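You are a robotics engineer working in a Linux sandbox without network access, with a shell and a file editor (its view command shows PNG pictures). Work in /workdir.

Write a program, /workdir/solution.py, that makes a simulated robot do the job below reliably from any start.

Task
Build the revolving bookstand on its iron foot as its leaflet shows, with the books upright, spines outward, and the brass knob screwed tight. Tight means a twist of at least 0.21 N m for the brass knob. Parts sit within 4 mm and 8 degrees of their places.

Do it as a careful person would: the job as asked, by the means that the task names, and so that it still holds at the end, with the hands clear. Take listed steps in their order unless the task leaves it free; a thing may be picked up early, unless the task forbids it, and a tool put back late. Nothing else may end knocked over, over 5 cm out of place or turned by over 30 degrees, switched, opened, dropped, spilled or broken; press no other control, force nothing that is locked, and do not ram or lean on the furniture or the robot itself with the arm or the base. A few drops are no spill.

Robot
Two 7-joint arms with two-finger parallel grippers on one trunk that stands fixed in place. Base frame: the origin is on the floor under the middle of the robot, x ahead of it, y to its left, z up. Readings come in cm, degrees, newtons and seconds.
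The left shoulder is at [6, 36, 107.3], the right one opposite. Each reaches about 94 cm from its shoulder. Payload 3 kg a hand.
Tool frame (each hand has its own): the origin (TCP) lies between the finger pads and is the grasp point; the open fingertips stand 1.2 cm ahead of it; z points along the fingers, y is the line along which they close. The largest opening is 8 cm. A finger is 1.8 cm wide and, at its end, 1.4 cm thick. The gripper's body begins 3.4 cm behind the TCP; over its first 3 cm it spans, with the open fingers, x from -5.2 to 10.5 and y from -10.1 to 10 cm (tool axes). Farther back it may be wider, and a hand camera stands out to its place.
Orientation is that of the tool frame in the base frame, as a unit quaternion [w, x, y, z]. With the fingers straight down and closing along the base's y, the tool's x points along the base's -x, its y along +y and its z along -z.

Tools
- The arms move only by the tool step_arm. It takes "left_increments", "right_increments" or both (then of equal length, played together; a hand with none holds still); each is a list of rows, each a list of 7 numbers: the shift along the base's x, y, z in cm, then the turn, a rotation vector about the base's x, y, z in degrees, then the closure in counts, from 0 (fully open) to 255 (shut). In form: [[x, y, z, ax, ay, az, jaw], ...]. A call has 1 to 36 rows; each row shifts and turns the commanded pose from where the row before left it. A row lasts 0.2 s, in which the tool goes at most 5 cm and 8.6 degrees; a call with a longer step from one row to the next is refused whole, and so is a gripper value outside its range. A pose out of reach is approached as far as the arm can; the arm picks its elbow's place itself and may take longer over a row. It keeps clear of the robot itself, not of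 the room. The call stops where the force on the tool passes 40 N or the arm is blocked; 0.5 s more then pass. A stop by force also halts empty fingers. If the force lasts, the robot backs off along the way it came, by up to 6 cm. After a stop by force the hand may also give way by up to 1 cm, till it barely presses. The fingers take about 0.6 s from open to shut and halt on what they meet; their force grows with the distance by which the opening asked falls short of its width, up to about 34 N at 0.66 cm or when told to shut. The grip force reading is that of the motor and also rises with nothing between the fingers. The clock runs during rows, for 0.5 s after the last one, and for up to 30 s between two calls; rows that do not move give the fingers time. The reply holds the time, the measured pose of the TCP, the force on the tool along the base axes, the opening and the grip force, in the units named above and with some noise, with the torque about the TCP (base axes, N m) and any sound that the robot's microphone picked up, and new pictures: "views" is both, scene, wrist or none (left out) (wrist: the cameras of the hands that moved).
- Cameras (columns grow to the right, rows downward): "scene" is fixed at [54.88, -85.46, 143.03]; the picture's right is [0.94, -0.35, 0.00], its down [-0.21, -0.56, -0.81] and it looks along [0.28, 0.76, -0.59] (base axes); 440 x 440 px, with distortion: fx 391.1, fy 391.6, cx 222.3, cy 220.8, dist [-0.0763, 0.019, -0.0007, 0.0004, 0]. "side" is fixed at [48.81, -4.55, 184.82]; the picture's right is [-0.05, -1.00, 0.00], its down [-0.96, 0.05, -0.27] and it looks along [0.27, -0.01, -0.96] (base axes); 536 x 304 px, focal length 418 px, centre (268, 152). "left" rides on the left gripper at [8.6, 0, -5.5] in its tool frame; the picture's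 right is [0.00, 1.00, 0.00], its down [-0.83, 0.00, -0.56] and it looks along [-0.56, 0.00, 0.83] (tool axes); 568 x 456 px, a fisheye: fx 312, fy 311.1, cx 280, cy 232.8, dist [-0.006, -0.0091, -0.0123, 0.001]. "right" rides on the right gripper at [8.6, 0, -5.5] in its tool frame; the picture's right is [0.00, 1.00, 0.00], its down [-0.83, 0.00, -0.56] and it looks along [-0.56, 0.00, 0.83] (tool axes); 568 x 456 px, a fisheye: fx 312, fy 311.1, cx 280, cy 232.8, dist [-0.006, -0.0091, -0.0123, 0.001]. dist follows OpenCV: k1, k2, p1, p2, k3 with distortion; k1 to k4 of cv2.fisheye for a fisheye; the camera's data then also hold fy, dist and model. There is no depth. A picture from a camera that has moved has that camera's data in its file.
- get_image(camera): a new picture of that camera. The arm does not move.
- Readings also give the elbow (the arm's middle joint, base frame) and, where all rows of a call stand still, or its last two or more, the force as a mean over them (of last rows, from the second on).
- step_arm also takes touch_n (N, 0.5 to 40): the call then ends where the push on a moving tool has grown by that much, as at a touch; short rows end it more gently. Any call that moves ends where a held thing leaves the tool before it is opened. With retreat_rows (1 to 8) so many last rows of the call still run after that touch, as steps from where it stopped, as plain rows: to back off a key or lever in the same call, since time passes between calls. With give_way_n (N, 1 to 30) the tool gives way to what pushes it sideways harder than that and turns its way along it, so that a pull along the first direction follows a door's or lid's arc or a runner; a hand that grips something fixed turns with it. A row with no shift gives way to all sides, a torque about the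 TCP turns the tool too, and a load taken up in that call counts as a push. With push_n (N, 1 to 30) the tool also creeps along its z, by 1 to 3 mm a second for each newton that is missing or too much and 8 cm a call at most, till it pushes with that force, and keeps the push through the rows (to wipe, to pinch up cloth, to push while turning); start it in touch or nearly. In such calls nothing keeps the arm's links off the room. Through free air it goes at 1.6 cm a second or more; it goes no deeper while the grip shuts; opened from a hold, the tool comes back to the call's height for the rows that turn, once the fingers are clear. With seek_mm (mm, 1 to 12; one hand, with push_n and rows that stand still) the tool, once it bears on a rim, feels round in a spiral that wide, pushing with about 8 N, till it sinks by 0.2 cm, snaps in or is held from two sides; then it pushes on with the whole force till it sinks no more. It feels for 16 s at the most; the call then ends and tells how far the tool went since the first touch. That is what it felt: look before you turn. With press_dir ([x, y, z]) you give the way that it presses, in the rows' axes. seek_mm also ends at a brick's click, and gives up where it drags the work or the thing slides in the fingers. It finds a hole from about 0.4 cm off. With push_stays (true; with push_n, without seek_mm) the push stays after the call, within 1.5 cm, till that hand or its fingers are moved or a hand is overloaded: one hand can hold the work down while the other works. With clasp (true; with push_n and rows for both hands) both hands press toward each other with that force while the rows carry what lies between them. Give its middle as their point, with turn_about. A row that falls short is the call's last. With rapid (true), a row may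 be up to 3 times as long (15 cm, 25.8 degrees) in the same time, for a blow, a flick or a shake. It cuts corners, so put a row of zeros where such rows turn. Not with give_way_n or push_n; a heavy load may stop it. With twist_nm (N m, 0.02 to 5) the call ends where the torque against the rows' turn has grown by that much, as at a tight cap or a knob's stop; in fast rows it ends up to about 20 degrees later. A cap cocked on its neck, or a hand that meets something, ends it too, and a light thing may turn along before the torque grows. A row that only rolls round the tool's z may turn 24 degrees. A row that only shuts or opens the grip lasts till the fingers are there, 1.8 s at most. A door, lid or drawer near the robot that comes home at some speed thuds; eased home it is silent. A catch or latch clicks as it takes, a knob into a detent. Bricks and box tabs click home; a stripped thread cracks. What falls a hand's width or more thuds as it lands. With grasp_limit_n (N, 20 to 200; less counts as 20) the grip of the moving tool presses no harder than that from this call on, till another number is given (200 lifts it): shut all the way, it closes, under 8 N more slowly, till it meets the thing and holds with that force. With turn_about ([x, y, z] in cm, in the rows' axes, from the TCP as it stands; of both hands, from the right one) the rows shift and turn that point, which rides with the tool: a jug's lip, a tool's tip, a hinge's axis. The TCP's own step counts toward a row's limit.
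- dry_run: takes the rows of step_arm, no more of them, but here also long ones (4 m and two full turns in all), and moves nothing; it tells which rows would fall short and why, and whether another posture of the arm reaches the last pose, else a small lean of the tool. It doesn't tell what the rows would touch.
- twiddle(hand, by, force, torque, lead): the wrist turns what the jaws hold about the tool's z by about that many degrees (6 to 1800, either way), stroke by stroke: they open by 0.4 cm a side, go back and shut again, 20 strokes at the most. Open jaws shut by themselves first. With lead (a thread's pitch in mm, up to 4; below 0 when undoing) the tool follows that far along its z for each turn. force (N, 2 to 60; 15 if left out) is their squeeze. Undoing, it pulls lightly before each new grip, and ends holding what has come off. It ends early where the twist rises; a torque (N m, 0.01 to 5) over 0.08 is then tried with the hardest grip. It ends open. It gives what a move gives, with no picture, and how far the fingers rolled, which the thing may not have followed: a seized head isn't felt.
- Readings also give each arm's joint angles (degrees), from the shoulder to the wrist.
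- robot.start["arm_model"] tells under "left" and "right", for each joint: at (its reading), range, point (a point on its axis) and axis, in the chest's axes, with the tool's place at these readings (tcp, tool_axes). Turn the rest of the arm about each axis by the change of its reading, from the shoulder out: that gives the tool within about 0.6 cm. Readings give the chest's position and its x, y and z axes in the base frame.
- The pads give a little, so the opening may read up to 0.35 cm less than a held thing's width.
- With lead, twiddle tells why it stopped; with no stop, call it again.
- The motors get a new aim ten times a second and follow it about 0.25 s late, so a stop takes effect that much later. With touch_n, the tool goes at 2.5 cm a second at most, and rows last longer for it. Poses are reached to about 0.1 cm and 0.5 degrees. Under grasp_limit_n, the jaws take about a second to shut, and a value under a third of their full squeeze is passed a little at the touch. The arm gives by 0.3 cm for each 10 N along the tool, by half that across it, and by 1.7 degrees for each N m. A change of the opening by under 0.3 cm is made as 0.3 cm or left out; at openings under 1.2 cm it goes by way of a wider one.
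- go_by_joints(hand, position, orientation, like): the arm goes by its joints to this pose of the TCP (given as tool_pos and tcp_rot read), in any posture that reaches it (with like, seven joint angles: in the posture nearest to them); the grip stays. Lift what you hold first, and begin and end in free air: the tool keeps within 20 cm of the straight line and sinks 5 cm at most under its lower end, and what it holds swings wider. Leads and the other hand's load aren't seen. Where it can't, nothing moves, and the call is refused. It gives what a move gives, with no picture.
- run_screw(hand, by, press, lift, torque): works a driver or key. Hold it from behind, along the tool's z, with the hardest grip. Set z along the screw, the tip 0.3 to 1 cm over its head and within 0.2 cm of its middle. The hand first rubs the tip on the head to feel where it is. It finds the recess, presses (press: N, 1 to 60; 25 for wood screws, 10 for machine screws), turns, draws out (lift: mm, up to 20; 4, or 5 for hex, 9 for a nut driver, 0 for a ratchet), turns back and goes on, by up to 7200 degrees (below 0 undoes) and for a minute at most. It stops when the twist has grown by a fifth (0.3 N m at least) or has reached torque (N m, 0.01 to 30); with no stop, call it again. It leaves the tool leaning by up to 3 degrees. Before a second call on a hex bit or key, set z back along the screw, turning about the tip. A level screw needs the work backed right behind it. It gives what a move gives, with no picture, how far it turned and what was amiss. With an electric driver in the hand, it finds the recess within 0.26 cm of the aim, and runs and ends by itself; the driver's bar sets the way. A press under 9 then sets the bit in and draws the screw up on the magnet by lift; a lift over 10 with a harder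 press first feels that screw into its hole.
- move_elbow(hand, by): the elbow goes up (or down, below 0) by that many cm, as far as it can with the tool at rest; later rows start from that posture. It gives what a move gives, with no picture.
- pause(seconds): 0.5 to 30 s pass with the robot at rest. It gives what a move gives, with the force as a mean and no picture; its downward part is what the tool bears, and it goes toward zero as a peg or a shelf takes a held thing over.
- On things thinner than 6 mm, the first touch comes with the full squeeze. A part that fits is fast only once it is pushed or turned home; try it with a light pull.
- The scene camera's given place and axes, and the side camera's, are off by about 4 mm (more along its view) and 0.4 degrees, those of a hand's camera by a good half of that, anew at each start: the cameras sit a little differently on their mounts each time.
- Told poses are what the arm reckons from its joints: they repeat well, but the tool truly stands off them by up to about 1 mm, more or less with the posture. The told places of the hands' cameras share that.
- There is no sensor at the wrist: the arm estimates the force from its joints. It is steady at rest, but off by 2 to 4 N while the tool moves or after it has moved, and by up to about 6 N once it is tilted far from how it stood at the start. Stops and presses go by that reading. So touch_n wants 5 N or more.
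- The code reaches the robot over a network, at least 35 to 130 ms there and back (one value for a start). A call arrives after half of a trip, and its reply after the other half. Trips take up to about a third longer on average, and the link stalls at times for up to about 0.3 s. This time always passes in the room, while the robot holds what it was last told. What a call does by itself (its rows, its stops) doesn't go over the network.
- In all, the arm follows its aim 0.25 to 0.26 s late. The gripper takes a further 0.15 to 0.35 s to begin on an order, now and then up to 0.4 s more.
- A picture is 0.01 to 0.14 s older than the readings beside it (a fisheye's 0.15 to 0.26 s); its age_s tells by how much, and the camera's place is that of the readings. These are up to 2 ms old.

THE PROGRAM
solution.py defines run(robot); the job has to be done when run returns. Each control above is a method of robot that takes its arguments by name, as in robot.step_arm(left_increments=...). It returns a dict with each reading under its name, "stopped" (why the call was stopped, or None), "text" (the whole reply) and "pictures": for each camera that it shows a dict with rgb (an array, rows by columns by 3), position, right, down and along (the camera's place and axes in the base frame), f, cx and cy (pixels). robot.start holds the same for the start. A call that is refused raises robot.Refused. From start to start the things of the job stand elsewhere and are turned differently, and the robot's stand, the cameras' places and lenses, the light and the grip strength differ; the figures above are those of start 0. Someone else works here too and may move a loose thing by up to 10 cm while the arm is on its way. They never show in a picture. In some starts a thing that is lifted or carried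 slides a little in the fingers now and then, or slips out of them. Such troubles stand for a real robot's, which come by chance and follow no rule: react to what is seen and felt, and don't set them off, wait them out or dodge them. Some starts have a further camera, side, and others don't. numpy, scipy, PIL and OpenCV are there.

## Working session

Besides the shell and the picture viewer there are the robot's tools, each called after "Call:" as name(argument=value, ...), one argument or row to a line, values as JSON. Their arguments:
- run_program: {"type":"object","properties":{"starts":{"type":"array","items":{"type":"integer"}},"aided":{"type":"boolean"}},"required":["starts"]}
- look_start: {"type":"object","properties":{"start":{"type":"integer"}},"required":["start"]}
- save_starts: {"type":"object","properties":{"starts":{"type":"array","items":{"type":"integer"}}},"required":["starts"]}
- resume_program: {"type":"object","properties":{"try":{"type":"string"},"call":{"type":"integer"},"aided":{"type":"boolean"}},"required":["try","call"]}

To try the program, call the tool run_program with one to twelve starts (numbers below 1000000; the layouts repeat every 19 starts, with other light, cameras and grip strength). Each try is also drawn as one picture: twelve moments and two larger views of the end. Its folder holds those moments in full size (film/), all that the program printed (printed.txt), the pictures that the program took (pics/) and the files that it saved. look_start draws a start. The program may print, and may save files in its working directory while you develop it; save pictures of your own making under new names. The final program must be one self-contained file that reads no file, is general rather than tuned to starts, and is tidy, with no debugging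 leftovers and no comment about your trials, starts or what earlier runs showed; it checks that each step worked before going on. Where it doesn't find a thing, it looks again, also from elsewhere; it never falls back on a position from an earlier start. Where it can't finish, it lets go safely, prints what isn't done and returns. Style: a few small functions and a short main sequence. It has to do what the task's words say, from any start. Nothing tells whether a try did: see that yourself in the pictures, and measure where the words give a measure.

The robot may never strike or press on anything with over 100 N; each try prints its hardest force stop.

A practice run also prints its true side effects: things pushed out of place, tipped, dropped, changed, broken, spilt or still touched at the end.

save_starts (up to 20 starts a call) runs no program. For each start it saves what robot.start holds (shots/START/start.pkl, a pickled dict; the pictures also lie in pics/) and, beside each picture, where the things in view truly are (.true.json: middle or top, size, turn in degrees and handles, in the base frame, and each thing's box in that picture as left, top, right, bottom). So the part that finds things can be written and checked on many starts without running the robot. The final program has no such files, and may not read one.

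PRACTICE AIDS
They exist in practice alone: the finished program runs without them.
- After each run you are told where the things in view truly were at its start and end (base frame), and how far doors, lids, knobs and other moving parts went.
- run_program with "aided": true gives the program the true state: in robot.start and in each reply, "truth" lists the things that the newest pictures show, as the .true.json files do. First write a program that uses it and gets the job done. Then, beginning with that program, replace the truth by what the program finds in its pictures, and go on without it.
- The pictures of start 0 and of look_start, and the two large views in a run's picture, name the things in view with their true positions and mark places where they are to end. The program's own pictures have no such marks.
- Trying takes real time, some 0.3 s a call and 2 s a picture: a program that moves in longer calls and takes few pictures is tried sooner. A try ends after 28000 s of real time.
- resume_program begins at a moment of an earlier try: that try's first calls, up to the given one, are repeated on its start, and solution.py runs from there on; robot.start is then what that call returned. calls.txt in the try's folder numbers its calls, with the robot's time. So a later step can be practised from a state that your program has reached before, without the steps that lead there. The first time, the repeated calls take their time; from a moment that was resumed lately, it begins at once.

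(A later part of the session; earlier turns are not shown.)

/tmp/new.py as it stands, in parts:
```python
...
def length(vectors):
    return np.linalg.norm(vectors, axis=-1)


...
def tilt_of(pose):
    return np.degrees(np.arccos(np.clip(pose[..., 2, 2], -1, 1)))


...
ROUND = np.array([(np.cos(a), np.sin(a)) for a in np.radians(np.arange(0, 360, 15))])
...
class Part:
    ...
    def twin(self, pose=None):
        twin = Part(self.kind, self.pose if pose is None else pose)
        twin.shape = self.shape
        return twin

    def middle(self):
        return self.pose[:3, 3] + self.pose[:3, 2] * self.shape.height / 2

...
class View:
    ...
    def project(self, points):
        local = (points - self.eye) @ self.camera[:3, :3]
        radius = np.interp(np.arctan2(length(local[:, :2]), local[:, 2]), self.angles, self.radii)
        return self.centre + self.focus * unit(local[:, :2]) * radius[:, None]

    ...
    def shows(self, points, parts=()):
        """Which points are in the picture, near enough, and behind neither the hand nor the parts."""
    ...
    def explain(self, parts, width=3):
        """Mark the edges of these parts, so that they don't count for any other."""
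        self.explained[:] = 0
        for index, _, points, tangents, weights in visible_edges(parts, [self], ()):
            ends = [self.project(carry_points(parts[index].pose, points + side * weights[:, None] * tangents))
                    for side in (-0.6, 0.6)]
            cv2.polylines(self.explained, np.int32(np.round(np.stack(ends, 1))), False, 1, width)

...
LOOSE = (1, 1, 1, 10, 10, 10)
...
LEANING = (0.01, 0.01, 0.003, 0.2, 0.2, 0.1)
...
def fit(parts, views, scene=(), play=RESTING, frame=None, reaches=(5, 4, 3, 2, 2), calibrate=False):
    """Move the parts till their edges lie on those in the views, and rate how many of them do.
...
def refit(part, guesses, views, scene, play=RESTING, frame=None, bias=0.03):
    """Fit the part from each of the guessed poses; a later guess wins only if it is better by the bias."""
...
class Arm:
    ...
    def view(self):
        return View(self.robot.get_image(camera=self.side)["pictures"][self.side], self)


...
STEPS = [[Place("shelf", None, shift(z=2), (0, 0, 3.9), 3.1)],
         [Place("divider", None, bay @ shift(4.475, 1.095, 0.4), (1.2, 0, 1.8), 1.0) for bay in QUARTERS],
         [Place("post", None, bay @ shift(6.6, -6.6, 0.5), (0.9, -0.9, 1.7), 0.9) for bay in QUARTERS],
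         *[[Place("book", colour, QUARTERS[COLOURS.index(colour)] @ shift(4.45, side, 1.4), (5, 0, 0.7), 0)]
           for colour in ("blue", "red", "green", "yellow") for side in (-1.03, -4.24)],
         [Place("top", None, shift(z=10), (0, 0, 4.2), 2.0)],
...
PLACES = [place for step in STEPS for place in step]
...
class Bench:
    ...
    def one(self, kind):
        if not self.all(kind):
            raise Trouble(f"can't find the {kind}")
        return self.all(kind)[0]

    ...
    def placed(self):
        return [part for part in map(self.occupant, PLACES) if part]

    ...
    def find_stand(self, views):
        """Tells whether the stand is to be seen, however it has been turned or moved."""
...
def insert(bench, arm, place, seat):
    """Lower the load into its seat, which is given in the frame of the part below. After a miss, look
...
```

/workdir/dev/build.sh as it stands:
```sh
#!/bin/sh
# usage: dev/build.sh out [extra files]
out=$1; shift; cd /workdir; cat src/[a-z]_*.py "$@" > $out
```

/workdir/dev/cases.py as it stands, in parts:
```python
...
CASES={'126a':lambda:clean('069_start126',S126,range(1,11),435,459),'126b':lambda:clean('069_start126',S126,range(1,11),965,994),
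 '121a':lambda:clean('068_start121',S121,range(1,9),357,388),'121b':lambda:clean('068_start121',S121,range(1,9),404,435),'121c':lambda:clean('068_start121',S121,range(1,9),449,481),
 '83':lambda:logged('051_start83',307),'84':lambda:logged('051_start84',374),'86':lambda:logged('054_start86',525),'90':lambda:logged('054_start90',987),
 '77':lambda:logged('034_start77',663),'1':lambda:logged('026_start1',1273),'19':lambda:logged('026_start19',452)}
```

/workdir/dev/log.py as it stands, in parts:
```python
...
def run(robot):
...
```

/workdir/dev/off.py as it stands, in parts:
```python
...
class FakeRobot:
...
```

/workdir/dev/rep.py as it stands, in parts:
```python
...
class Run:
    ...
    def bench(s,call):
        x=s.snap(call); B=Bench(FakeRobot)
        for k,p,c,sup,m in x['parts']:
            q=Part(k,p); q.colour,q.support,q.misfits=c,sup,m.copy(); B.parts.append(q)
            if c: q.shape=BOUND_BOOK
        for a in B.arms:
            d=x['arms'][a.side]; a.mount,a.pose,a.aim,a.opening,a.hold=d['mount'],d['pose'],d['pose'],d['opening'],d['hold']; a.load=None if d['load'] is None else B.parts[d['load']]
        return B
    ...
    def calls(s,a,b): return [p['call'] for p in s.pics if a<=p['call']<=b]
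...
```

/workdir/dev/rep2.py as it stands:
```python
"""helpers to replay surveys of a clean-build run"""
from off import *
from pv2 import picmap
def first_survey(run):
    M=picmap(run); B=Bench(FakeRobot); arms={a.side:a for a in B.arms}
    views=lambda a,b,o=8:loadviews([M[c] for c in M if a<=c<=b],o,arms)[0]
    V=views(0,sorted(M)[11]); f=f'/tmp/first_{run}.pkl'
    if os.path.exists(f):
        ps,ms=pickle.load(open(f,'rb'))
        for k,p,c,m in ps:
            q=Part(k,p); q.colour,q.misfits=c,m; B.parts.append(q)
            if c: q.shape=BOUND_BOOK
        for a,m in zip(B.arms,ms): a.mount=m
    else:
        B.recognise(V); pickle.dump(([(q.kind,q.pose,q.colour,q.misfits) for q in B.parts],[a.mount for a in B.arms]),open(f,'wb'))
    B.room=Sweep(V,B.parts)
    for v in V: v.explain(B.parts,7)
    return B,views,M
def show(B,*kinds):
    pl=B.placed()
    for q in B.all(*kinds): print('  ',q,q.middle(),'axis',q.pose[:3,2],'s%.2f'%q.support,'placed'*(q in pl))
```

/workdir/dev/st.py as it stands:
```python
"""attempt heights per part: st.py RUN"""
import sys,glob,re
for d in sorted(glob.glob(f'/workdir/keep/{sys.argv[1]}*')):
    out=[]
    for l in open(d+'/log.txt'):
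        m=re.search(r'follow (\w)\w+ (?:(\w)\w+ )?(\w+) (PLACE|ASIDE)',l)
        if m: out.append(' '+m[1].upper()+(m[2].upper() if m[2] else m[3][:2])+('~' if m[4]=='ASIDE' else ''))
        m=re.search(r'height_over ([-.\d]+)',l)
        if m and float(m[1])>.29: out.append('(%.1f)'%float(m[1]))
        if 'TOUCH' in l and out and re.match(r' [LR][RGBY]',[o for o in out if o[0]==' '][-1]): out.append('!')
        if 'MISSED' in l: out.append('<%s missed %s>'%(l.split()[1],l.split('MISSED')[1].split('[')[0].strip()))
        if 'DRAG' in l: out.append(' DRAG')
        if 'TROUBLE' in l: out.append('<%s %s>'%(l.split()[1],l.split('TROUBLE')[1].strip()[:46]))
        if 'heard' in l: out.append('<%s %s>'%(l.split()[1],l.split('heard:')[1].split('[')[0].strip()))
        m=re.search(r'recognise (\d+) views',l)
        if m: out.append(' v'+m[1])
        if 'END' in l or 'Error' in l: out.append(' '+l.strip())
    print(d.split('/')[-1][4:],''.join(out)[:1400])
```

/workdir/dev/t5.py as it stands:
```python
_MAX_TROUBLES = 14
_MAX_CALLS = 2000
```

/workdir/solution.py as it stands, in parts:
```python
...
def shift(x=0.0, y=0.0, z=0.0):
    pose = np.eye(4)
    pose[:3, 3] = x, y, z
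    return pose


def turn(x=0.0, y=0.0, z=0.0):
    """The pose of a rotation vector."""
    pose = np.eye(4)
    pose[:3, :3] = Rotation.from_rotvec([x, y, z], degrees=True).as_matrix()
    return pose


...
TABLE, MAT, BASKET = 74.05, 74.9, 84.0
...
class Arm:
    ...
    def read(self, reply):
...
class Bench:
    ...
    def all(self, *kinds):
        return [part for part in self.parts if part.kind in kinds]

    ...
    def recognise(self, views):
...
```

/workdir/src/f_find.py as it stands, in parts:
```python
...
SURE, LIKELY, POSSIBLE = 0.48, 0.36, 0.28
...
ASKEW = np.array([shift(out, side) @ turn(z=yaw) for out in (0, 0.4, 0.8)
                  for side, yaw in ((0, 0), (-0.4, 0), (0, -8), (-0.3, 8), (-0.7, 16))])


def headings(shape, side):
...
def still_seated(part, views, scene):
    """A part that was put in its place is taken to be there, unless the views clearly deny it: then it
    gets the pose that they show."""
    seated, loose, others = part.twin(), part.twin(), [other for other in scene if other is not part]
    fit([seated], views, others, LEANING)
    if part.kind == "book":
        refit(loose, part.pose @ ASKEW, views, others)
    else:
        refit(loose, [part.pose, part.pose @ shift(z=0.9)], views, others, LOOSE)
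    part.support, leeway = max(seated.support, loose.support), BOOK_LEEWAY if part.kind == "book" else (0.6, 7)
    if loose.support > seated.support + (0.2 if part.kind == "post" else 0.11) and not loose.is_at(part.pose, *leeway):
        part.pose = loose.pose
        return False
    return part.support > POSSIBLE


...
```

```bash
cd /workdir; cp -rl runs/073_* keep/ 2>/dev/null; python3 dev/st.py 073; diff <(sh dev/build.sh /tmp/new.py; cat /tmp/new.py) dev/solution_68.py | grep -c '^[<>]'
```

```text
start126  v12 LY~ RR~ Lfo~ Lsh LG~ LB~ RY~ Ldi Ldi Ldi<c223 the divider slipped out of the fingers> v12 Ldi Ldi Rpo Rpo Rpo Rpo RB RB RR<c457 the red book slipped out of the fingers> v12 RR RR LG LG<c585 the green book slipped out of the fingers> v12 LG LY LY v12 Rto Rkn~ Rkn(0.7) v12 1724 c831 END cpu 174 pics 240
36
```

```bash
cd /workdir; grep -l "_ARM_MODEL" dev/*.py; diff keep/067_start113/solution.py keep/066_start113/solution.py | grep '^<' | tail -8 | cut -c1-200; ls runs | grep 069
```

```text
dev/log.py
dev/res.py
<         q = Part(k, np.array(p)); q.colour, q.support, q.misfits = c, s, np.array(m); B.parts.append(q)
<         if c: q.shape = BOUND_BOOK
<     for a in B.arms:
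<         d = _STATE["arms"][a.side]; a.mount = np.array(d["mount"]); a.jaw = int(np.clip(round(255 * (1 - a.opening / 8)), 0, 255))
<         if d["load"] is not None:
<             a.load, a.hold, a.jaw = B.parts[d["load"]], np.array(d["hold"]), 255; a.source = a.load.pose; a.load.pose = a.pose @ a.hold; _S["hold0"] = a.hold
<     if "_fix" in globals(): _fix(B)
< Bench.__init__ = _restore
069_start122
069_start123
069_start124
069_start125
069_start126
```

```bash
cd /workdir; cat dev/res.py; sed -n 1,58p src/d_arm.py | grep -n "start"
```

```text
"""python3 res.py RUN call [addon.py] -> builds solution.py that restores the bench state of that moment"""
import sys,base64,subprocess
from rep import *
R=Run(sys.argv[1]); x=R.snap(int(sys.argv[2])); print('state of',x['tag'],x['call'])
st=dict(parts=[(k,p.tolist(),c,float(s),m.tolist()) for k,p,c,s,m in x['parts']],arms={s:dict(mount=d['mount'].tolist(),hold=None if d['hold'] is None else d['hold'].tolist(),load=d['load']) for s,d in x['arms'].items()})
model=json.loads(json.dumps(FakeRobot.start['arm_model'],default=lambda o:o.tolist()))
open('/tmp/_res.py','w').write('''
_ARM_MODEL = %r
_STATE = %r
_init0 = Bench.__init__
def _restore(B, robot):
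    _init0(B, robot); B.surveyed = True
    for k, p, c, s, m in _STATE["parts"]:
        q = Part(k, np.array(p)); q.colour, q.support, q.misfits = c, s, np.array(m); B.parts.append(q)
        if c: q.shape = BOUND_BOOK
    for a in B.arms:
        d = _STATE["arms"][a.side]; a.mount = np.array(d["mount"]); a.jaw = int(np.clip(round(255 * (1 - a.opening / 8)), 0, 255))
        if d["load"] is not None:
            a.load, a.hold, a.jaw = B.parts[d["load"]], np.array(d["hold"]), 255; a.source = a.load.pose; a.load.pose = a.pose @ a.hold; _S["hold0"] = a.hold
    if "_fix" in globals(): _fix(B)
Bench.__init__ = _restore
'''%(model,st))
subprocess.run(['/workdir/dev/build.sh','solution.py','dev/log.py','/tmp/_res.py',*['dev/'+a for a in sys.argv[3:]]])
13:        model = robot.start["arm_model"][side]
14:        self.shoulder = np.add(robot.start["chest position"], model["point"][0])
18:        self.read(robot.start)
```

```bash
cd /workdir/dev; cat > res2.py <<'E'
"""resume build for 069_start126@354: state as a room-aware survey of that try finds it"""
import subprocess
from cases import *
B,V,_=CASES['126a'](); B.recognise(V)
blue=B.all('book'); spots={'blue':[(62.2,-16.5,-90),(61.8,-22.5,180)],'red':[(75.3,-17.3,91),(68,-19.8,0)]}
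for c,S in spots.items():
    for q,(x,y,a) in zip([q for q in blue if q.colour==c],S): q.pose=shift(x,y,MAT)@turn(z=a-90); q.misfits*=0
rep2.show(B,'post','book')
st=dict(parts=[(q.kind,q.pose.tolist(),q.colour,float(q.support),q.misfits.tolist()) for q in B.parts],arms={a.side:dict(mount=a.mount.tolist(),hold=None,load=None) for a in B.arms})
model=json.loads(json.dumps(FakeRobot.start['arm_model'],default=lambda o:o.tolist()))
t=open('res.py').read().split("'''")[1].replace('B.surveyed = True','B.surveyed = False')
open('/tmp/_res.py','w').write(t%(model,st))
subprocess.run(['/workdir/dev/build.sh','solution.py','dev/log.py','/tmp/_res.py','dev/t5.py'])
E
python3 res2.py | cut -c1-120; cd ..; python3 -m py_compile solution.py
```

```text
   post [59.17  0.97 82.1 ] axis [0. 0. 1.] s0.30 placed
   post [68.65 -8.22 82.1 ] axis [0. 0. 1.] s0.61 placed
   blue book [ 62.2 -16.5  78.7] axis [0. 0. 1.] s0.52 
   blue book [ 61.8 -22.5  78.7] axis [0. 0. 1.] s0.53 
   green book [62.71 17.89 78.57] axis [ 0.01 -0.    1.  ] s0.69 
   red book [ 75.3 -17.3  78.7] axis [0. 0. 1.] s0.61 
   green book [71.77 17.46 78.7 ] axis [-0.  0.  1.] s0.65 
   yellow book [66.45 25.17 78.7 ] axis [ 0. -0.  1.] s0.61 
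   yellow book [63.6  32.42 78.59] axis [-0.  0.  1.] s0.57 
   red book [ 68.  -19.8  78.7] axis [0. 0. 1.] s0.62 
   post [62.48 13.77 75.38] axis [-1.    0.08 -0.01] s0.44 
   post [83.14  4.78 74.59] axis [0.72 0.67 0.16] s0.44 
```

Call:
resume_program(
  try="069_start126",
  call=354,
)

```text
start 126: the program ran to its end; ended at 4207 s after 1231 calls; force stops 0; side effects: case post on the floor; picture: runs/074_start126/film.png
truly, at the start (base frame, cm): iron foot middle [83.0, 0.1, 77.4], turned 0.0 degrees; turning shelf middle [80.0, 18.9, 81.6], turned -88.0 degrees; divider panel middle [72.6, 33.4, 79.8], turned -90.0 degrees; divider panel middle [76.9, 33.4, 79.8], turned -90.0 degrees; divider panel middle [81.2, 33.4, 79.8], turned -90.0 degrees; divider panel middle [85.5, 33.3, 79.8], turned -90.0 degrees; corner post middle [72.0, -38.1, 80.1], turned -90.0 degrees; corner post middle [76.3, -38.1, 80.1], turned -90.0 degrees; corner post middle [80.6, -38.1, 80.1], turned -90.0 degrees; corner post middle [84.9, -38.2, 80.1], turned -90.0 degrees; red miniature book middle [60.6, 3.3, 78.7], turned 131.0 degrees; red miniature book middle [68.0, -19.8, 78.7], turned 0.0 degrees; blue miniature book middle [62.2, -16.5, 78.7], turned -90.0 degrees; blue miniature book middle [63.2, 33.5, 78.7], turned 10.0 degrees; yellow miniature book middle [67.9, 8.9, 78.7], turned -43.0 degrees; yellow miniature book middle [65.6, -30.8, 78.7], turned -176.0 degrees
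truly, at the end (base frame, cm): iron foot middle [68.5, 1.1, 77.4], turned -109.0 degrees; turning shelf middle [68.6, 1.1, 83.6], turned 146.0 degrees; divider panel middle [70.1, 5.4, 82.0], turned 57.0 degrees; divider panel middle [64.2, 2.4, 82.1], turned -34.0 degrees; divider panel middle [72.9, -0.5, 82.0], turned -33.0 degrees; divider panel middle [67.0, -3.3, 82.0], turned 56.0 degrees; corner post middle [83.6, 5.9, 75.5], turned -56.0 degrees; corner post middle [66.8, 10.2, 82.1], turned 104.0 degrees; corner post middle [59.5, -0.8, 82.1], turned 43.0 degrees; corner post middle [25.2, 12.8, 0.7], turned -33.0 degrees; red miniature book middle [75.3, -17.3, 78.7], turned 91.0 degrees; red miniature book middle [68.0, -19.8, 78.7], turned 0.0 degrees; blue miniature book middle [62.2, -16.5, 78.7], turned -90.0 degrees; blue miniature book middle [61.8, -22.5, 78.7], turned 180.0 degrees; yellow miniature book middle [66.5, 25.3, 78.7], turned 121.0 degrees; yellow miniature book middle [63.6, 32.5, 78.7], turned 149.0 degrees
no way to take the post to its place
can't find a loose post
can't find a loose post
can't find a loose post
can't find a loose post
no way to take the post to its place
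no way to take the post to its place
no way to take the post to its place
can't find a loose post
Not in place: post, post, blue book, blue book, red book, red book, green book, green book, yellow book, yellow book, top, knob
```

```bash
cd /workdir; cp dev/solution_68.py solution.py; cp -rl runs/074_* keep/; python3 dev/st.py 074; grep -v "look_at\|^ *$" keep/074_start126/log.txt | cut -c1-230 | head -90
```

```text
start126  v12 v20 v24 LG~ LG~ Rpo<c120 thud, thud, thud, thud> v12 v20 v32 v35 v47 Rpo<c263 no way to take the post to its place> v12 v16 v28 v40<c366 can't find a loose post> v12 v19 v31 v43<c473 can't find a loose post> v12 v16 v28 v40<c571 can't find a loose post> v12 v20 v32 v35 v47<c692 can't find a loose post> v12 v16 v28 v32 v44 DRAG v12 v19 v30 v42<c917 no way to take the post to its place> v12 v18 v30 v42<c1021 no way to take the post to its place> v12 v19 v31 v43<c1126 no way to take the post to its place> v12 v19 v31 v43<c1231 can't find a loose post> 4206 c1231 END cpu 3083 pics 480
 705 c30 recognise 12 views
 705 c30  -> recognise True placed 6; weak/tilted: foot [68.51 1.13 74.90 y-134.2 t0.0] s0.00/0 ; shelf [68.51 1.13 76.90 y-134.2 t0.0] s0.00/0 ; post [67.18 13.37 75.50 y-94.6 t88.0] s0.40/132 ; post [79.72 1.65 73.90 y132.0 t81.
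 784 c52 recognise 20 views
 784 c52  -> recognise True placed 6; weak/tilted: foot [68.50 1.12 74.90 y-134.2 t0.0] s0.00/0 ; shelf [68.50 1.12 76.90 y-134.2 t0.0] s0.00/0 ; post [67.20 13.41 75.57 y-94.3 t89.8] s0.50/283 ; post [78.89 2.62 74.03 y-54.8 t81.
 831 c64 recognise 24 views
 831 c64  -> recognise True placed 6; weak/tilted: foot [68.51 1.12 74.90 y-134.1 t0.0] s0.00/0 ; shelf [68.51 1.12 76.90 y-134.1 t0.0] s0.00/0 ; post [67.20 13.41 75.57 y-94.3 t89.8] s0.50/282 ; post [79.34 2.13 73.87 y-51.6 t79.
 831 c64 follow left green book ASIDE cost 3.1 [62.70 17.86 74.78 y-171.1 t0.3] -> [78.75 12.75 74.90 y30.0 t0.0]
 831 c64  pick w3.0 s3.0 g[2.45 0.   7.  ]
 867 c68    -> confirm green book [62.72 17.88 74.78 y-171.3 t0.3] s0.89/58 
 872 c71   -> pick True o2.99 [60.38 17.51 81.82 y8.6 t0.5]
 880 c74  set_down 
 886 c80    -> confirm green book [78.73 12.61 74.90 y30.0 t0.0] s0.73/58 
 886 c80 follow left green book ASIDE cost 3.9 [78.73 12.61 74.90 y30.0 t0.0] -> [79.00 23.25 74.90 y60.0 t0.0]
 886 c80  pick w3.0 s3.0 g[2.45 0.   7.  ]
 892 c84    -> confirm green book [78.96 12.80 74.90 y29.9 t0.0] s0.80/58 
 896 c87   -> pick True o2.99 [81.05 14.06 81.84 y-150.1 t0.5]
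 901 c90  set_down 
 907 c96    -> confirm green book [79.05 23.25 74.90 y59.7 t0.0] s0.84/58 
 907 c96 follow right post PLACE cost 11.8 [67.20 13.41 75.57 y175.7 t89.8] -> [59.18 0.98 77.40 y-29.1 t0.0]
 907 c96  pick w1.2 s2.8 g[0.  0.  7.8]
 927 c103    -> confirm post [67.15 13.41 75.57 y175.3 t89.8] s0.42/27 
 932 c106   -> pick True o1.19 [59.43 14.14 76.50 y153.0 t60.2]
 942 c110  insert 
 942 c111    -> sight shelf [68.48 1.11 76.90 y-126.7 t0.0] s0.00/0  | rel [-0.18 -1.87 1.73 y97.4 t0.5]
 945 c113    -> sight shelf [68.50 1.15 76.90 y-125.3 t0.0] s0.00/0  | rel [0.02 -0.89 1.34 y103.4 t2.9]
 951 c117    -> steer err [-0.07  0.02  0.05 -0.1  -0.33 -0.21]
 952 c119    -> height_over 0.11
 954 c120    * r 2  heard: thud, thud, thud, thud [58.32, -0.16, 85.22] F [-2.1, -0.7, -1.2] o 2.48
 955 c122   -> check post [59.37 -0.71 77.40 y-123.8 t0.0] s0.65/21 
1010 c152 recognise 12 views
1010 c152  -> recognise False placed 6; weak/tilted: foot [68.58 1.04 74.90 y-123.7 t0.0] s0.00/0 ; shelf [68.58 1.04 76.90 y-123.7 t0.0] s0.00/0 ; divider [64.25 2.61 77.30 y146.3 t0.0] s0.33/0 ; post [70.24 -8.14 77.64 y93.8 t12
1089 c174 recognise 20 views
1089 c174  -> recognise False placed 6; weak/tilted: foot [68.57 1.03 74.90 y-123.7 t0.0] s0.00/0 ; shelf [68.57 1.03 76.90 y-123.7 t0.0] s0.00/0 ; divider [64.24 2.60 77.30 y146.3 t0.0] s0.32/0 ; post [70.27 -8.10 77.63 y93.7 t12
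1177 c204 recognise 32 views
1177 c204  -> recognise False placed 6; weak/tilted: foot [68.57 1.04 74.90 y-123.7 t0.0] s0.00/0 ; shelf [68.57 1.04 76.90 y-123.7 t0.0] s0.00/0 ; divider [64.24 2.61 77.30 y146.3 t0.0] s0.30/0 ; post [70.28 -8.10 77.63 y93.7 t12
1220 c212 recognise 35 views
1220 c212  -> recognise False placed 6; weak/tilted: foot [68.58 1.03 74.90 y-123.7 t0.0] s0.00/0 ; shelf [68.58 1.03 76.90 y-123.7 t0.0] s0.00/0 ; divider [64.25 2.61 77.30 y146.3 t0.0] s0.30/0 ; post [70.28 -8.10 77.63 y93.7 t12
1303 c242 recognise 47 views
1303 c242  -> recognise False placed 6; weak/tilted: foot [68.57 1.04 74.90 y-123.7 t0.0] s0.00/0 ; shelf [68.57 1.04 76.90 y-123.7 t0.0] s0.00/0 ; divider [64.25 2.61 77.30 y146.3 t0.0] s0.32/0 ; post [70.27 -8.11 77.63 y93.7 t12
1303 c242 follow right post PLACE cost -5.5 [70.27 -8.11 77.63 y11.5 t12.2] -> [66.75 10.19 77.40 y-63.7 t0.0]
1303 c242  pick w1.2 s1.2 g[0. 0. 9.]
1340 c246    -> confirm post [70.30 -8.04 77.63 y11.7 t12.2] s0.73/27 
1344 c249   -> pick True o1.22 [72.14 -7.66 86.64 y12.2 t12.6]
1354 c253  insert 
1354 c254    -> sight shelf [68.64 1.15 76.90 y-123.6 t0.0] s0.00/0  | rel [0.84 -0.85 1.67 y149.9 t0.5]
1357 c256    -> sight shelf [68.66 1.13 76.90 y-123.5 t0.0] s0.00/0  | rel [-0.01 0.01 1.28 y149.9 t0.6]
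1359 c258    -> steer err [ 0.    0.02 -0.03 -0.19  0.11 -0.02]
1361 c260    -> height_over 0.24
1364 c263   -> check post [66.82 10.27 77.40 y146.5 t0.0] s0.64/22 
1364 c263 TROUBLE no way to take the post to its place
1364 c263 let_go 
1425 c296 recognise 12 views
1425 c296  -> recognise False placed 7; weak/tilted: foot [68.59 1.05 74.90 y-123.5 t0.0] s0.00/0 ; shelf [68.59 1.05 76.90 y-123.5 t0.0] s0.00/0 ; divider [64.25 2.60 77.30 y146.5 t0.0] s0.35/0 
1479 c308 recognise 16 views
1479 c308  -> recognise False placed 7; weak/tilted: foot [68.57 1.03 74.90 y-123.5 t0.0] s0.00/0 ; shelf [68.57 1.03 76.90 y-123.5 t0.0] s0.00/0 ; divider [64.24 2.59 77.30 y146.5 t0.0] s0.33/0 
1562 c338 recognise 28 views
1562 c338  -> recognise False placed 7; weak/tilted: foot [68.57 1.04 74.90 y-123.5 t0.0] s0.00/0 ; shelf [68.57 1.04 76.90 y-123.5 t0.0] s0.00/0 ; divider [64.23 2.60 77.30 y146.5 t0.0] s0.32/0 
1636 c366 recognise 40 views
1636 c366  -> recognise False placed 7; weak/tilted: foot [68.57 1.04 74.90 y-123.5 t0.0] s0.00/0 ; shelf [68.57 1.04 76.90 y-123.5 t0.0] s0.00/0 ; divider [64.23 2.60 77.30 y146.5 t0.0] s0.32/0 
1636 c366 TROUBLE can't find a loose post
1636 c366 let_go 
1713 c394 recognise 12 views
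1713 c394  -> recognise False placed 7; weak/tilted: foot [68.57 1.03 74.90 y-123.5 t0.0] s0.00/0 ; shelf [68.57 1.03 76.90 y-123.5 t0.0] s0.00/0 ; divider [64.23 2.59 77.30 y146.5 t0.0] s0.33/0 ; post [79.25 1.99 74.50 y129.4 t84
1781 c415 recognise 19 views
1781 c415  -> recognise False placed 7; weak/tilted: foot [68.58 1.02 74.90 y-123.5 t0.0] s0.00/0 ; shelf [68.58 1.02 76.90 y-123.5 t0.0] s0.00/0 ; divider [64.25 2.58 77.30 y146.5 t0.0] s0.30/0 ; post [78.96 2.31 75.85 y126.7 t88
1869 c445 recognise 31 views
1869 c445  -> recognise False placed 7; weak/tilted: foot [68.58 1.03 74.90 y-123.6 t0.0] s0.00/0 ; shelf [68.58 1.03 76.90 y-123.6 t0.0] s0.00/0 ; divider [64.25 2.59 77.30 y146.4 t0.0] s0.33/0 
1945 c473 recognise 43 views
1945 c473  -> recognise False placed 7; weak/tilted: foot [68.57 1.03 74.90 y-123.5 t0.0] s0.00/0 ; shelf [68.57 1.03 76.90 y-123.5 t0.0] s0.00/0 ; divider [64.24 2.59 77.30 y146.5 t0.0] s0.33/0 
1945 c473 TROUBLE can't find a loose post
1945 c473 let_go 
2022 c501 recognise 12 views
2022 c501  -> recognise False placed 7; weak/tilted: foot [68.58 1.04 74.90 y-123.5 t0.0] s0.00/0 ; shelf [68.58 1.04 76.90 y-123.5 t0.0] s0.00/0 ; divider [64.24 2.60 77.30 y146.5 t0.0] s0.33/0 
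2078 c513 recognise 16 views
2078 c513  -> recognise False placed 7; weak/tilted: foot [68.58 1.03 74.90 y-123.5 t0.0] s0.00/0 ; shelf [68.58 1.03 76.90 y-123.5 t0.0] s0.00/0 ; divider [64.24 2.59 77.30 y146.5 t0.0] s0.32/0 
2164 c543 recognise 28 views
2164 c543  -> recognise False placed 7; weak/tilted: foot [68.57 1.04 74.90 y-123.4 t0.0] s0.00/0 ; shelf [68.57 1.04 76.90 y-123.4 t0.0] s0.00/0 ; divider [64.23 2.60 77.30 y146.6 t0.0] s0.33/0 
2241 c571 recognise 40 views
2241 c571  -> recognise False placed 7; weak/tilted: foot [68.57 1.04 74.90 y-123.5 t0.0] s0.00/0 ; shelf [68.57 1.04 76.90 y-123.5 t0.0] s0.00/0 ; divider [64.23 2.60 77.30 y146.5 t0.0] s0.32/0 
2241 c571 TROUBLE can't find a loose post
2241 c571 let_go 
2320 c599 recognise 12 views
2320 c599  -> recognise False placed 7; weak/tilted: foot [68.57 1.03 74.90 y-123.5 t0.0] s0.00/0 ; shelf [68.57 1.03 76.90 y-123.5 t0.0] s0.00/0 ; divider [64.23 2.58 77.30 y146.5 t0.0] s0.34/0 ; post [64.47 0.87 74.23 y-1.1 t23.
2402 c624 recognise 20 views
2402 c624  -> recognise False placed 7; weak/tilted: foot [68.56 1.02 74.90 y-123.5 t0.0] s0.00/0 ; shelf [68.56 1.02 76.90 y-123.5 t0.0] s0.00/0 ; divider [64.22 2.58 77.30 y146.5 t0.0] s0.33/0 
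2488 c654 recognise 32 views
2488 c654  -> recognise False placed 7; weak/tilted: foot [68.56 1.03 74.90 y-123.5 t0.0] s0.00/0 ; shelf [68.56 1.03 76.90 y-123.5 t0.0] s0.00/0 ; divider [64.22 2.59 77.30 y146.5 t0.0] s0.33/0 ; post [79.02 2.19 76.10 y128.2 t86
2530 c662 recognise 35 views
2530 c662  -> recognise False placed 7; weak/tilted: foot [68.56 1.03 74.90 y-123.6 t0.0] s0.00/0 ; shelf [68.56 1.03 76.90 y-123.6 t0.0] s0.00/0 ; divider [64.23 2.59 77.30 y146.4 t0.0] s0.33/0 ; post [78.97 2.28 75.88 y127.2 t88
2615 c692 recognise 47 views
```

```bash
cd /workdir; grep -- "-> recognise" keep/074_start126/log.txt | sed -n '1p;3p;8p' | sed 's/.*weak.tilted://' | tr ';' '\n' | cut -c1-90; cat > /tmp/l1.py <<'E'
import sys; sys.path.insert(0,'/workdir/dev')
from cases import *
for name in sys.argv[1:]:
    B,V,_=CASES[name]()
    for v in V: v.explain([])
    B.find_stand(V)
    for q in B.placed():
        if q.kind!='post': continue
        O=[o for o in B.parts if o is not q]; s=q.twin(); fit([s],V,O,LEANING); l=q.twin(); refit(l,[q.pose,q.pose@shift(z=.9)],V,O,LOOSE)
        out=[]
        for ang,step in((7,4),(12,4),(12,2)):
            m=q.twin(); refit(m,[q.pose@shift(z=.3)@shift(z=.6)@turn(*ang*w)@shift(z=-.6) for w in ROUND[::step]],V,O,LOOSE,bias=0); out.append('%.2f t%.0f %s'%(m.support,tilt_of(m.pose),m.middle().round(1)))
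        print(name,q.middle().round(1),'seated %.2f loose %.2f t%.0f |'%(s.support,l.support,tilt_of(l.pose)),' | '.join(out),flush=True)
print(len(ROUND))
E
(OMP_NUM_THREADS=1 python3 /tmp/l1.py 126a 126b 121a > /tmp/o1 2>&1 &  OMP_NUM_THREADS=1 python3 /tmp/l1.py 86 90 84 > /tmp/o2 2>&1; wait); cat /tmp/o1 /tmp/o2 | cut -c1-200
```

```text
 foot [68.51 1.13 74.90 y-134.2 t0.0] s0.00/0 
 shelf [68.51 1.13 76.90 y-134.2 t0.0] s0.00/0 
 post [67.18 13.37 75.50 y-94.6 t88.0] s0.40/132 
 post [79.72 1.65 73.90 y132.0 t81.6] s0.44/69 
 post [99.34 -52.31 74.18 y90.8 t89.5] s0.34/100 
 foot [68.51 1.12 74.90 y-134.1 t0.0] s0.00/0 
 shelf [68.51 1.12 76.90 y-134.1 t0.0] s0.00/0 
 post [67.20 13.41 75.57 y-94.3 t89.8] s0.50/282 
 post [79.34 2.13 73.87 y-51.6 t79.6] s0.44/163 
 post [99.34 -52.31 74.18 y90.8 t89.5] s0.34/100 
 foot [68.57 1.04 74.90 y-123.7 t0.0] s0.00/0 
 shelf [68.57 1.04 76.90 y-123.7 t0.0] s0.00/0 
 divider [64.25 2.61 77.30 y146.3 t0.0] s0.32/0 
 post [70.27 -8.11 77.63 y93.7 t12.2] s0.61/655 
 post [79.12 2.34 74.01 y127.2 t80.7] s0.40/420 
126a [59.2  1.  82.1] seated 0.26 loose 0.30 t0 | 0.26 t5 [59.1  1.6 82.3] | 0.25 t10 [59.3  1.9 82.3] | 0.27 t9 [59.1  1.9 82.3]
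126a [68.7 -8.2 82.1] seated 0.59 loose 0.61 t0 | 0.31 t7 [68.5 -7.9 82.3] | 0.30 t13 [69.2 -7.6 82.3] | 0.30 t13 [69.2 -7.6 82.3]
126a [77.8  1.3 82.1] seated 0.10 loose 0.12 t3 | 0.12 t5 [77.9  1.7 82.5] | 0.13 t11 [78.2  2.1 82.4] | 0.13 t11 [78.2  2.1 82.4]
126a [68.4 10.4 82.1] seated 0.14 loose 0.18 t3 | 0.15 t13 [68.3 10.4 82.7] | 0.13 t12 [68.2 11.4 82.3] | 0.17 t11 [67.9 11.3 82.3]
126b [59.2  1.5 82.1] seated 0.09 loose 0.11 t4 | 0.18 t7 [59.6  1.1 82.5] | 0.16 t7 [59.8  0.9 82.6] | 0.16 t7 [59.8  0.9 82.6]
126b [68.  -8.3 82.1] seated 0.61 loose 0.62 t0 | 0.32 t9 [68.3 -7.9 82.2] | 0.30 t12 [68.5 -7.8 82.1] | 0.33 t12 [68.3 -7.6 82.1]
126b [77.8  0.5 82.1] seated 0.62 loose 0.68 t0 | 0.42 t1 [77.8  0.4 82.1] | 0.25 t12 [78.1  1.  82.2] | 0.25 t12 [78.1  1.  82.2]
126b [69.1 10.3 82.1] seated 0.08 loose 0.15 t1 | 0.16 t6 [68.6 10.7 82.2] | 0.19 t11 [69.8 11.1 82.5] | 0.19 t11 [69.8 11.1 82.5]
121a [ 71.2 -12.8  82.1] seated 0.12 loose 0.12 t1 | 0.15 t7 [ 71.1 -12.5  82.4] | 0.16 t13 [ 70.5 -12.9  82.2] | 0.16 t13 [ 70.5 -12.9  82.2]
121a [76.8 -0.8 82.1] seated 0.64 loose 0.65 t0 | 0.42 t2 [76.7 -0.7 82.3] | 0.27 t14 [76.6 -0.  82.2] | 0.27 t14 [76.6 -0.  82.2]
121a [64.9  4.7 82.1] seated 0.60 loose 0.61 t0 | 0.27 t7 [65.1  4.5 82.4] | 0.24 t13 [65.3  4.1 82.1] | 0.24 t11 [64.8  5.4 82.3]
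121a [59.3 -7.2 82.1] seated 0.61 loose 0.66 t1 | 0.32 t7 [59.4 -7.3 82. ] | 0.28 t11 [59.3 -6.6 82.2] | 0.28 t11 [59.3 -6.6 82.2]
24
86 [67.1  7.2 82.1] seated 0.57 loose 0.60 t0 | 0.25 t9 [67.4  7.6 82.3] | 0.24 t10 [66.8  7.7 82.1] | 0.24 t10 [66.8  7.7 82.1]
86 [59.9 -3.8 82.1] seated 0.54 loose 0.54 t0 | 0.37 t8 [59.9 -4.1 82.6] | 0.29 t12 [59.9 -4.5 82.5] | 0.29 t12 [59.9 -4.5 82.5]
86 [78.1 -0.  82.1] seated 0.64 loose 0.65 t0 | 0.44 t1 [78.1 -0.1 82.1] | 0.31 t10 [78.2  0.5 82.1] | 0.31 t11 [78.4  0.5 82.1]
84 [66.7  9.  82.1] seated 0.59 loose 0.65 t0 | 0.62 t1 [66.8  9.  82.2] | 0.31 t11 [67.1  8.5 82.3] | 0.32 t12 [66.7  8.3 82.4]
84 [59.3 -1.9 82.1] seated 0.70 loose 0.74 t0 | 0.73 t0 [59.4 -1.9 82.1] | 0.44 t15 [59.9 -2.4 82.2] | 0.50 t3 [59.4 -2.  81.9]
24
```

```bash
cd /workdir; cat > /tmp/l2.py <<'E'
import sys; sys.path.insert(0,'/workdir/dev')
from cases import *
def trial(B,V,name):
    for v in V: v.explain([])
    pl=min([p for p in PLACES if p.kind=='post'],key=lambda p:(B.one('shelf').pose@p.pose)[0,3]); P=B.one('shelf').pose@pl.pose
    O=[o for o in B.parts if o.kind!='post']; res=[]
    for lift in (0.3,0.6,0.9):
      for ang in (6,10,14,18,22):
        for k,w in enumerate(ROUND):
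            m=Part('post',P@shift(z=.6)@turn(*ang*w)@shift(z=lift-.6)); fit([m],V,O,LOOSE); res.append((m.support,lift,ang,k,tilt_of(m.pose),m.middle().round(1),(m.pose-P)[:3,3].round(2),m.seen))
    res.sort(key=lambda r:-r[0]); print(name)
    for r in res[:10]: print('  %.2f lift %.1f ang %d k %d -> t%.0f %s %s seen %.0f'%r)
if sys.argv[1]=='a':
    R=Run('074_start126'); B=R.bench(30); V=[R.view(c,B) for c in R.calls(0,30)]; trial(B,V,'074')
    ims=[]
    for v in V:
        p=np.array([[59,2,82.]])
        if v.shows(p)[0]:
            x,y=v.project(p)[0].astype(int); im=np.pad(v.rgb,((80,80),(80,80),(0,0)))[y:y+160,x:x+160]; ims.append(cv2.resize((255*(im[...,::-1]/255.)**.7).astype(np.uint8),None,fx=2,fy=2))
    ims+=[0*ims[0]]*(-len(ims)%4); cv2.imwrite('/workdir/v/a.png',np.vstack([np.hstack(ims[i:i+4]) for i in range(0,len(ims),4)]))
else:
    B,V,_=CASES['126a'](); B.find_stand(V); trial(B,V,'126a')
E
(OMP_NUM_THREADS=1 python3 /tmp/l2.py a > /tmp/o1 2>&1 &  OMP_NUM_THREADS=1 python3 /tmp/l2.py b > /tmp/o2 2>&1; wait); cat /tmp/o1 /tmp/o2 | cut -c1-200
```

```text
074
  0.55 lift 0.6 ang 18 k 22 -> t16 [59.   2.2 82.3] [ 0.02 -0.06  0.42] seen 171
  0.55 lift 0.3 ang 18 k 22 -> t16 [59.   2.2 82.3] [ 0.02 -0.06  0.42] seen 171
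  0.54 lift 0.6 ang 18 k 21 -> t16 [59.   2.2 82.3] [ 0.02 -0.05  0.42] seen 170
  0.54 lift 0.3 ang 14 k 22 -> t16 [59.   2.2 82.3] [ 0.02 -0.06  0.42] seen 171
  0.54 lift 0.3 ang 18 k 21 -> t16 [59.   2.2 82.3] [ 0.02 -0.06  0.42] seen 170
  0.54 lift 0.3 ang 14 k 21 -> t16 [59.   2.2 82.3] [ 0.02 -0.07  0.42] seen 170
  0.54 lift 0.9 ang 18 k 21 -> t16 [59.   2.2 82.3] [ 0.03 -0.05  0.43] seen 170
  0.54 lift 0.6 ang 14 k 21 -> t16 [59.   2.2 82.3] [ 0.03 -0.07  0.43] seen 170
  0.54 lift 0.6 ang 14 k 22 -> t16 [59.   2.2 82.3] [ 0.03 -0.05  0.43] seen 171
  0.52 lift 0.9 ang 14 k 21 -> t16 [59.   2.2 82.4] [ 0.03 -0.05  0.44] seen 170
126a
  0.61 lift 0.3 ang 18 k 21 -> t17 [59.   2.2 82.3] [ 0.   -0.07  0.35] seen 109
  0.61 lift 0.6 ang 18 k 21 -> t17 [59.   2.2 82.3] [ 0.01 -0.08  0.36] seen 110
  0.61 lift 0.3 ang 14 k 21 -> t17 [59.   2.2 82.3] [ 0.04 -0.14  0.39] seen 113
  0.61 lift 0.9 ang 18 k 21 -> t17 [59.   2.2 82.3] [ 0.01 -0.09  0.37] seen 109
  0.61 lift 0.3 ang 18 k 22 -> t17 [59.   2.2 82.3] [-0.   -0.07  0.35] seen 109
  0.61 lift 0.6 ang 18 k 22 -> t17 [59.   2.2 82.3] [ 0.   -0.08  0.35] seen 109
  0.61 lift 0.6 ang 14 k 21 -> t17 [59.   2.2 82.3] [ 0.04 -0.15  0.39] seen 113
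  0.58 lift 0.3 ang 14 k 22 -> t17 [59.   2.2 82.3] [ 0.03 -0.09  0.36] seen 110
  0.54 lift 0.6 ang 14 k 22 -> t17 [59.   2.2 82.3] [ 0.05 -0.12  0.39] seen 111
  0.49 lift 0.9 ang 14 k 21 -> t17 [59.   2.2 82.3] [ 0.04 -0.13  0.43] seen 109
```

View /workdir/v/a.png

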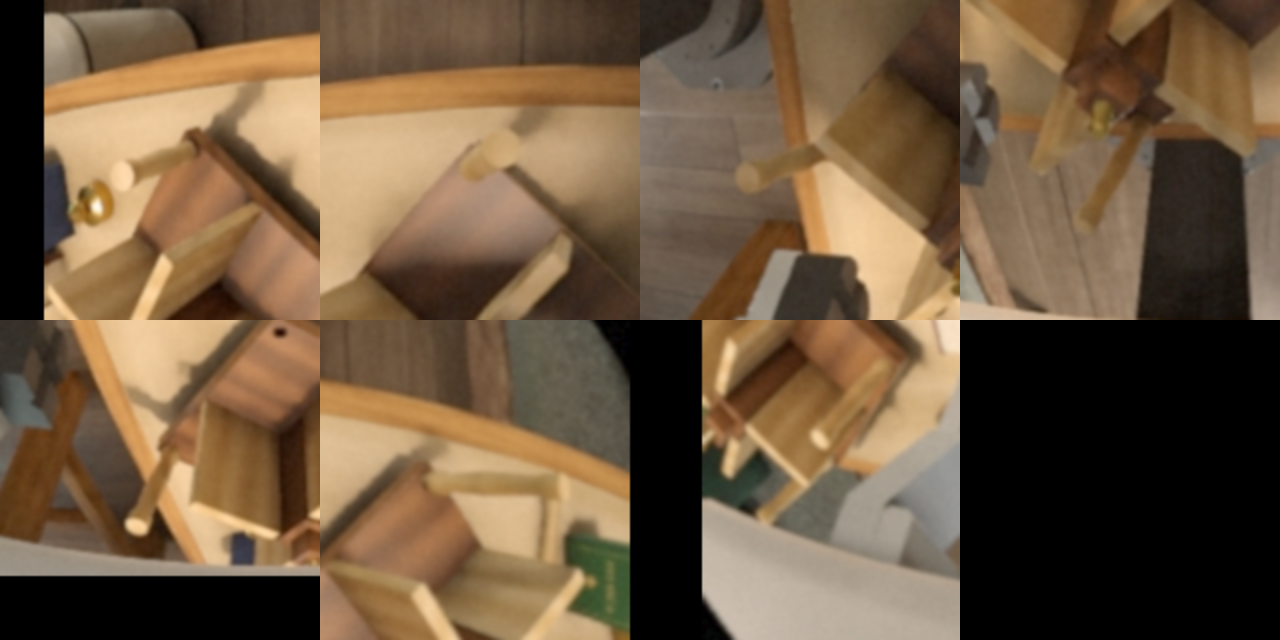

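```bash
cd /workdir; python3 - <<'E'
def sub(f,a,b):
    s=open(f).read(); assert s.count(a)==1,(f,a); open(f,'w').write(s.replace(a,b))
sub('src/f_find.py','''(-0.7, 16))])
''','''(-0.7, 16))])
COCKED = np.array([shift(z=0.6) @ turn(*tilt * way) @ shift(z=-0.25) for tilt in (10, 15) for way in ROUND])
''')
sub('src/f_find.py','''        refit(loose, [part.pose, part.pose @ shift(z=0.9)], views, others, LOOSE)
''','''        refit(loose, [part.pose, part.pose @ shift(z=0.9)], views, others, LOOSE)
    if part.kind == "post" and loose.support < SURE:
        refit(loose, [loose.pose, *part.pose @ COCKED], views, others, LOOSE, bias=0.2)
''')
E
cat > /tmp/l3.py <<'E'
import sys; sys.path.insert(0,'/workdir/dev')
from cases import *
if sys.argv[1]=='a':
    for name in ('126a','126b','121a','86','84','83'):
        B,V,_=CASES[name]()
        for v in V: v.explain([])
        B.find_stand(V); t=time.time()
        print(name,*['%s %s t%.0f s%.2f;'%(still_seated(q,V,B.parts),q.middle().round(1),tilt_of(q.pose),q.support) for q in B.placed() if q.kind=='post'],'%.0fs'%(time.time()-t),flush=True)
    R=Run('074_start126'); B=R.bench(30); V=[R.view(c,B) for c in R.calls(0,30)]; O=[o for o in B.parts if o.kind!='post']
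    print('074',*['%s %s t%.0f s%.2f;'%(still_seated(q,V,O),q.middle().round(1),tilt_of(q.pose),q.support) for q in [Part('post',B.one('shelf').pose@p.pose) for p in STEPS[2]]])
else:
    for run in ['065_start%d'%k for k in range(107,112)]+['066_start%d'%k for k in (112,114,115,116)]+['073_start126','058_start106','058_start101']:
        R=Run(run); out=[]
        for l in open(f'/workdir/keep/{run}/log.txt'):
            if '-> check post' in l:
                c=int(l.split()[1][1:]); B=R.bench(c); xy=np.array(l.split('[')[1].split()[:2],float); q=min(B.all('post'),key=lambda q:length(q.pose[:2,3]-xy))
                out.append('%s %.2f'%(still_seated(q,[R.view(c,B)],B.parts),q.support))
        print(run,*out,flush=True)
E
(OMP_NUM_THREADS=1 python3 /tmp/l3.py a > /tmp/o1 2>&1 &  OMP_NUM_THREADS=1 python3 /tmp/l3.py b > /tmp/o2 2>&1; wait); cat /tmp/o1 /tmp/o2 | cut -c1-220; grep -n -A8 "def levelled\|def resting" src/*.py
```

```text
126a False [59.   2.2 82.3] t17 s0.61; True [68.7 -8.2 82.1] t0 s0.61; False [77.8  1.3 82.1] t0 s0.11; False [68.4 10.4 82.1] t0 s0.19; 11s
126b False [59.2  1.5 82.1] t0 s0.12; True [68.  -8.3 82.1] t0 s0.62; True [77.8  0.5 82.1] t0 s0.68; False [69.1 10.3 82.1] t0 s0.16; 7s
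121a False [ 71.2 -12.8  82.1] t0 s0.15; True [76.8 -0.8 82.1] t0 s0.65; True [64.9  4.7 82.1] t0 s0.61; True [59.3 -7.2 82.1] t0 s0.66; 5s
86 True [67.1  7.2 82.1] t0 s0.60; True [59.9 -3.8 82.1] t0 s0.54; True [78.1 -0.  82.1] t0 s0.65; 1s
84 True [66.7  9.  82.1] t0 s0.65; True [59.3 -1.9 82.1] t0 s0.74; 0s
83 True [66.   7.3 82.1] t0 s0.62; True [58.8 -3.8 82.1] t0 s0.65; 0s
074 False [59.   2.2 82.3] t16 s0.54; True [68.6 -8.2 82.1] t0 s0.61; False [77.8  1.3 82.1] t0 s0.12; False [68.4 10.5 82.1] t0 s0.22;
065_start107 True 0.71 True 0.65 True 0.74 True 0.72
065_start108 True 0.74 True 0.65 True 0.72 True 0.75
065_start109 True 0.69 True 0.58 True 0.71 True 0.73
065_start110 True 0.71 True 0.71 True 0.72 True 0.72
065_start111 True 0.75 True 0.77 True 0.69 True 0.77
066_start112 True 0.74 True 0.65 True 0.73 True 0.77
066_start114 True 0.74 True 0.68 True 0.76 True 0.78
066_start115 True 0.76 True 0.57 True 0.77 True 0.76
066_start116 True 0.72 True 0.64 True 0.80 True 0.73
073_start126 True 0.65 True 0.66 True 0.67 True 0.67
058_start106 True 0.78
058_start101 True 0.71 True 0.62 True 0.74 True 0.76
src/a_base.py:89:def levelled(pose):
src/a_base.py-90-    """The pose rolled about its z till its y lies level."""
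src/a_base.py-91-    return pose @ turn(z=np.degrees(np.arctan2(pose[2, 1], pose[2, 0])))
src/a_base.py-92-
src/a_base.py-93-
src/a_base.py-94-UP = np.array([0.0, 0.0, 1.0])
src/a_base.py-95-FINGERS_DOWN = np.diag([-1.0, 1.0, -1.0, 1.0])
src/a_base.py-96-inverse = np.linalg.inv
src/a_base.py-97-
--
src/b_shapes.py:82:    def resting(self, pose, floor=MAT):
src/b_shapes.py-83-        return shift(z=floor - pose[2, 3] - (self.cloud @ pose[2, :3]).min()) @ pose
src/b_shapes.py-84-
src/b_shapes.py-85-
src/b_shapes.py-86-def rim(outline, height):
src/b_shapes.py-87-    """The lines round a hole."""
src/b_shapes.py-88-    corners = np.c_[outline, np.full(len(outline), height)]
src/b_shapes.py-89-    return [(start, end, UP, UP) for start, end in zip(corners, np.roll(corners, -1, 0))]
src/b_shapes.py-90-
```

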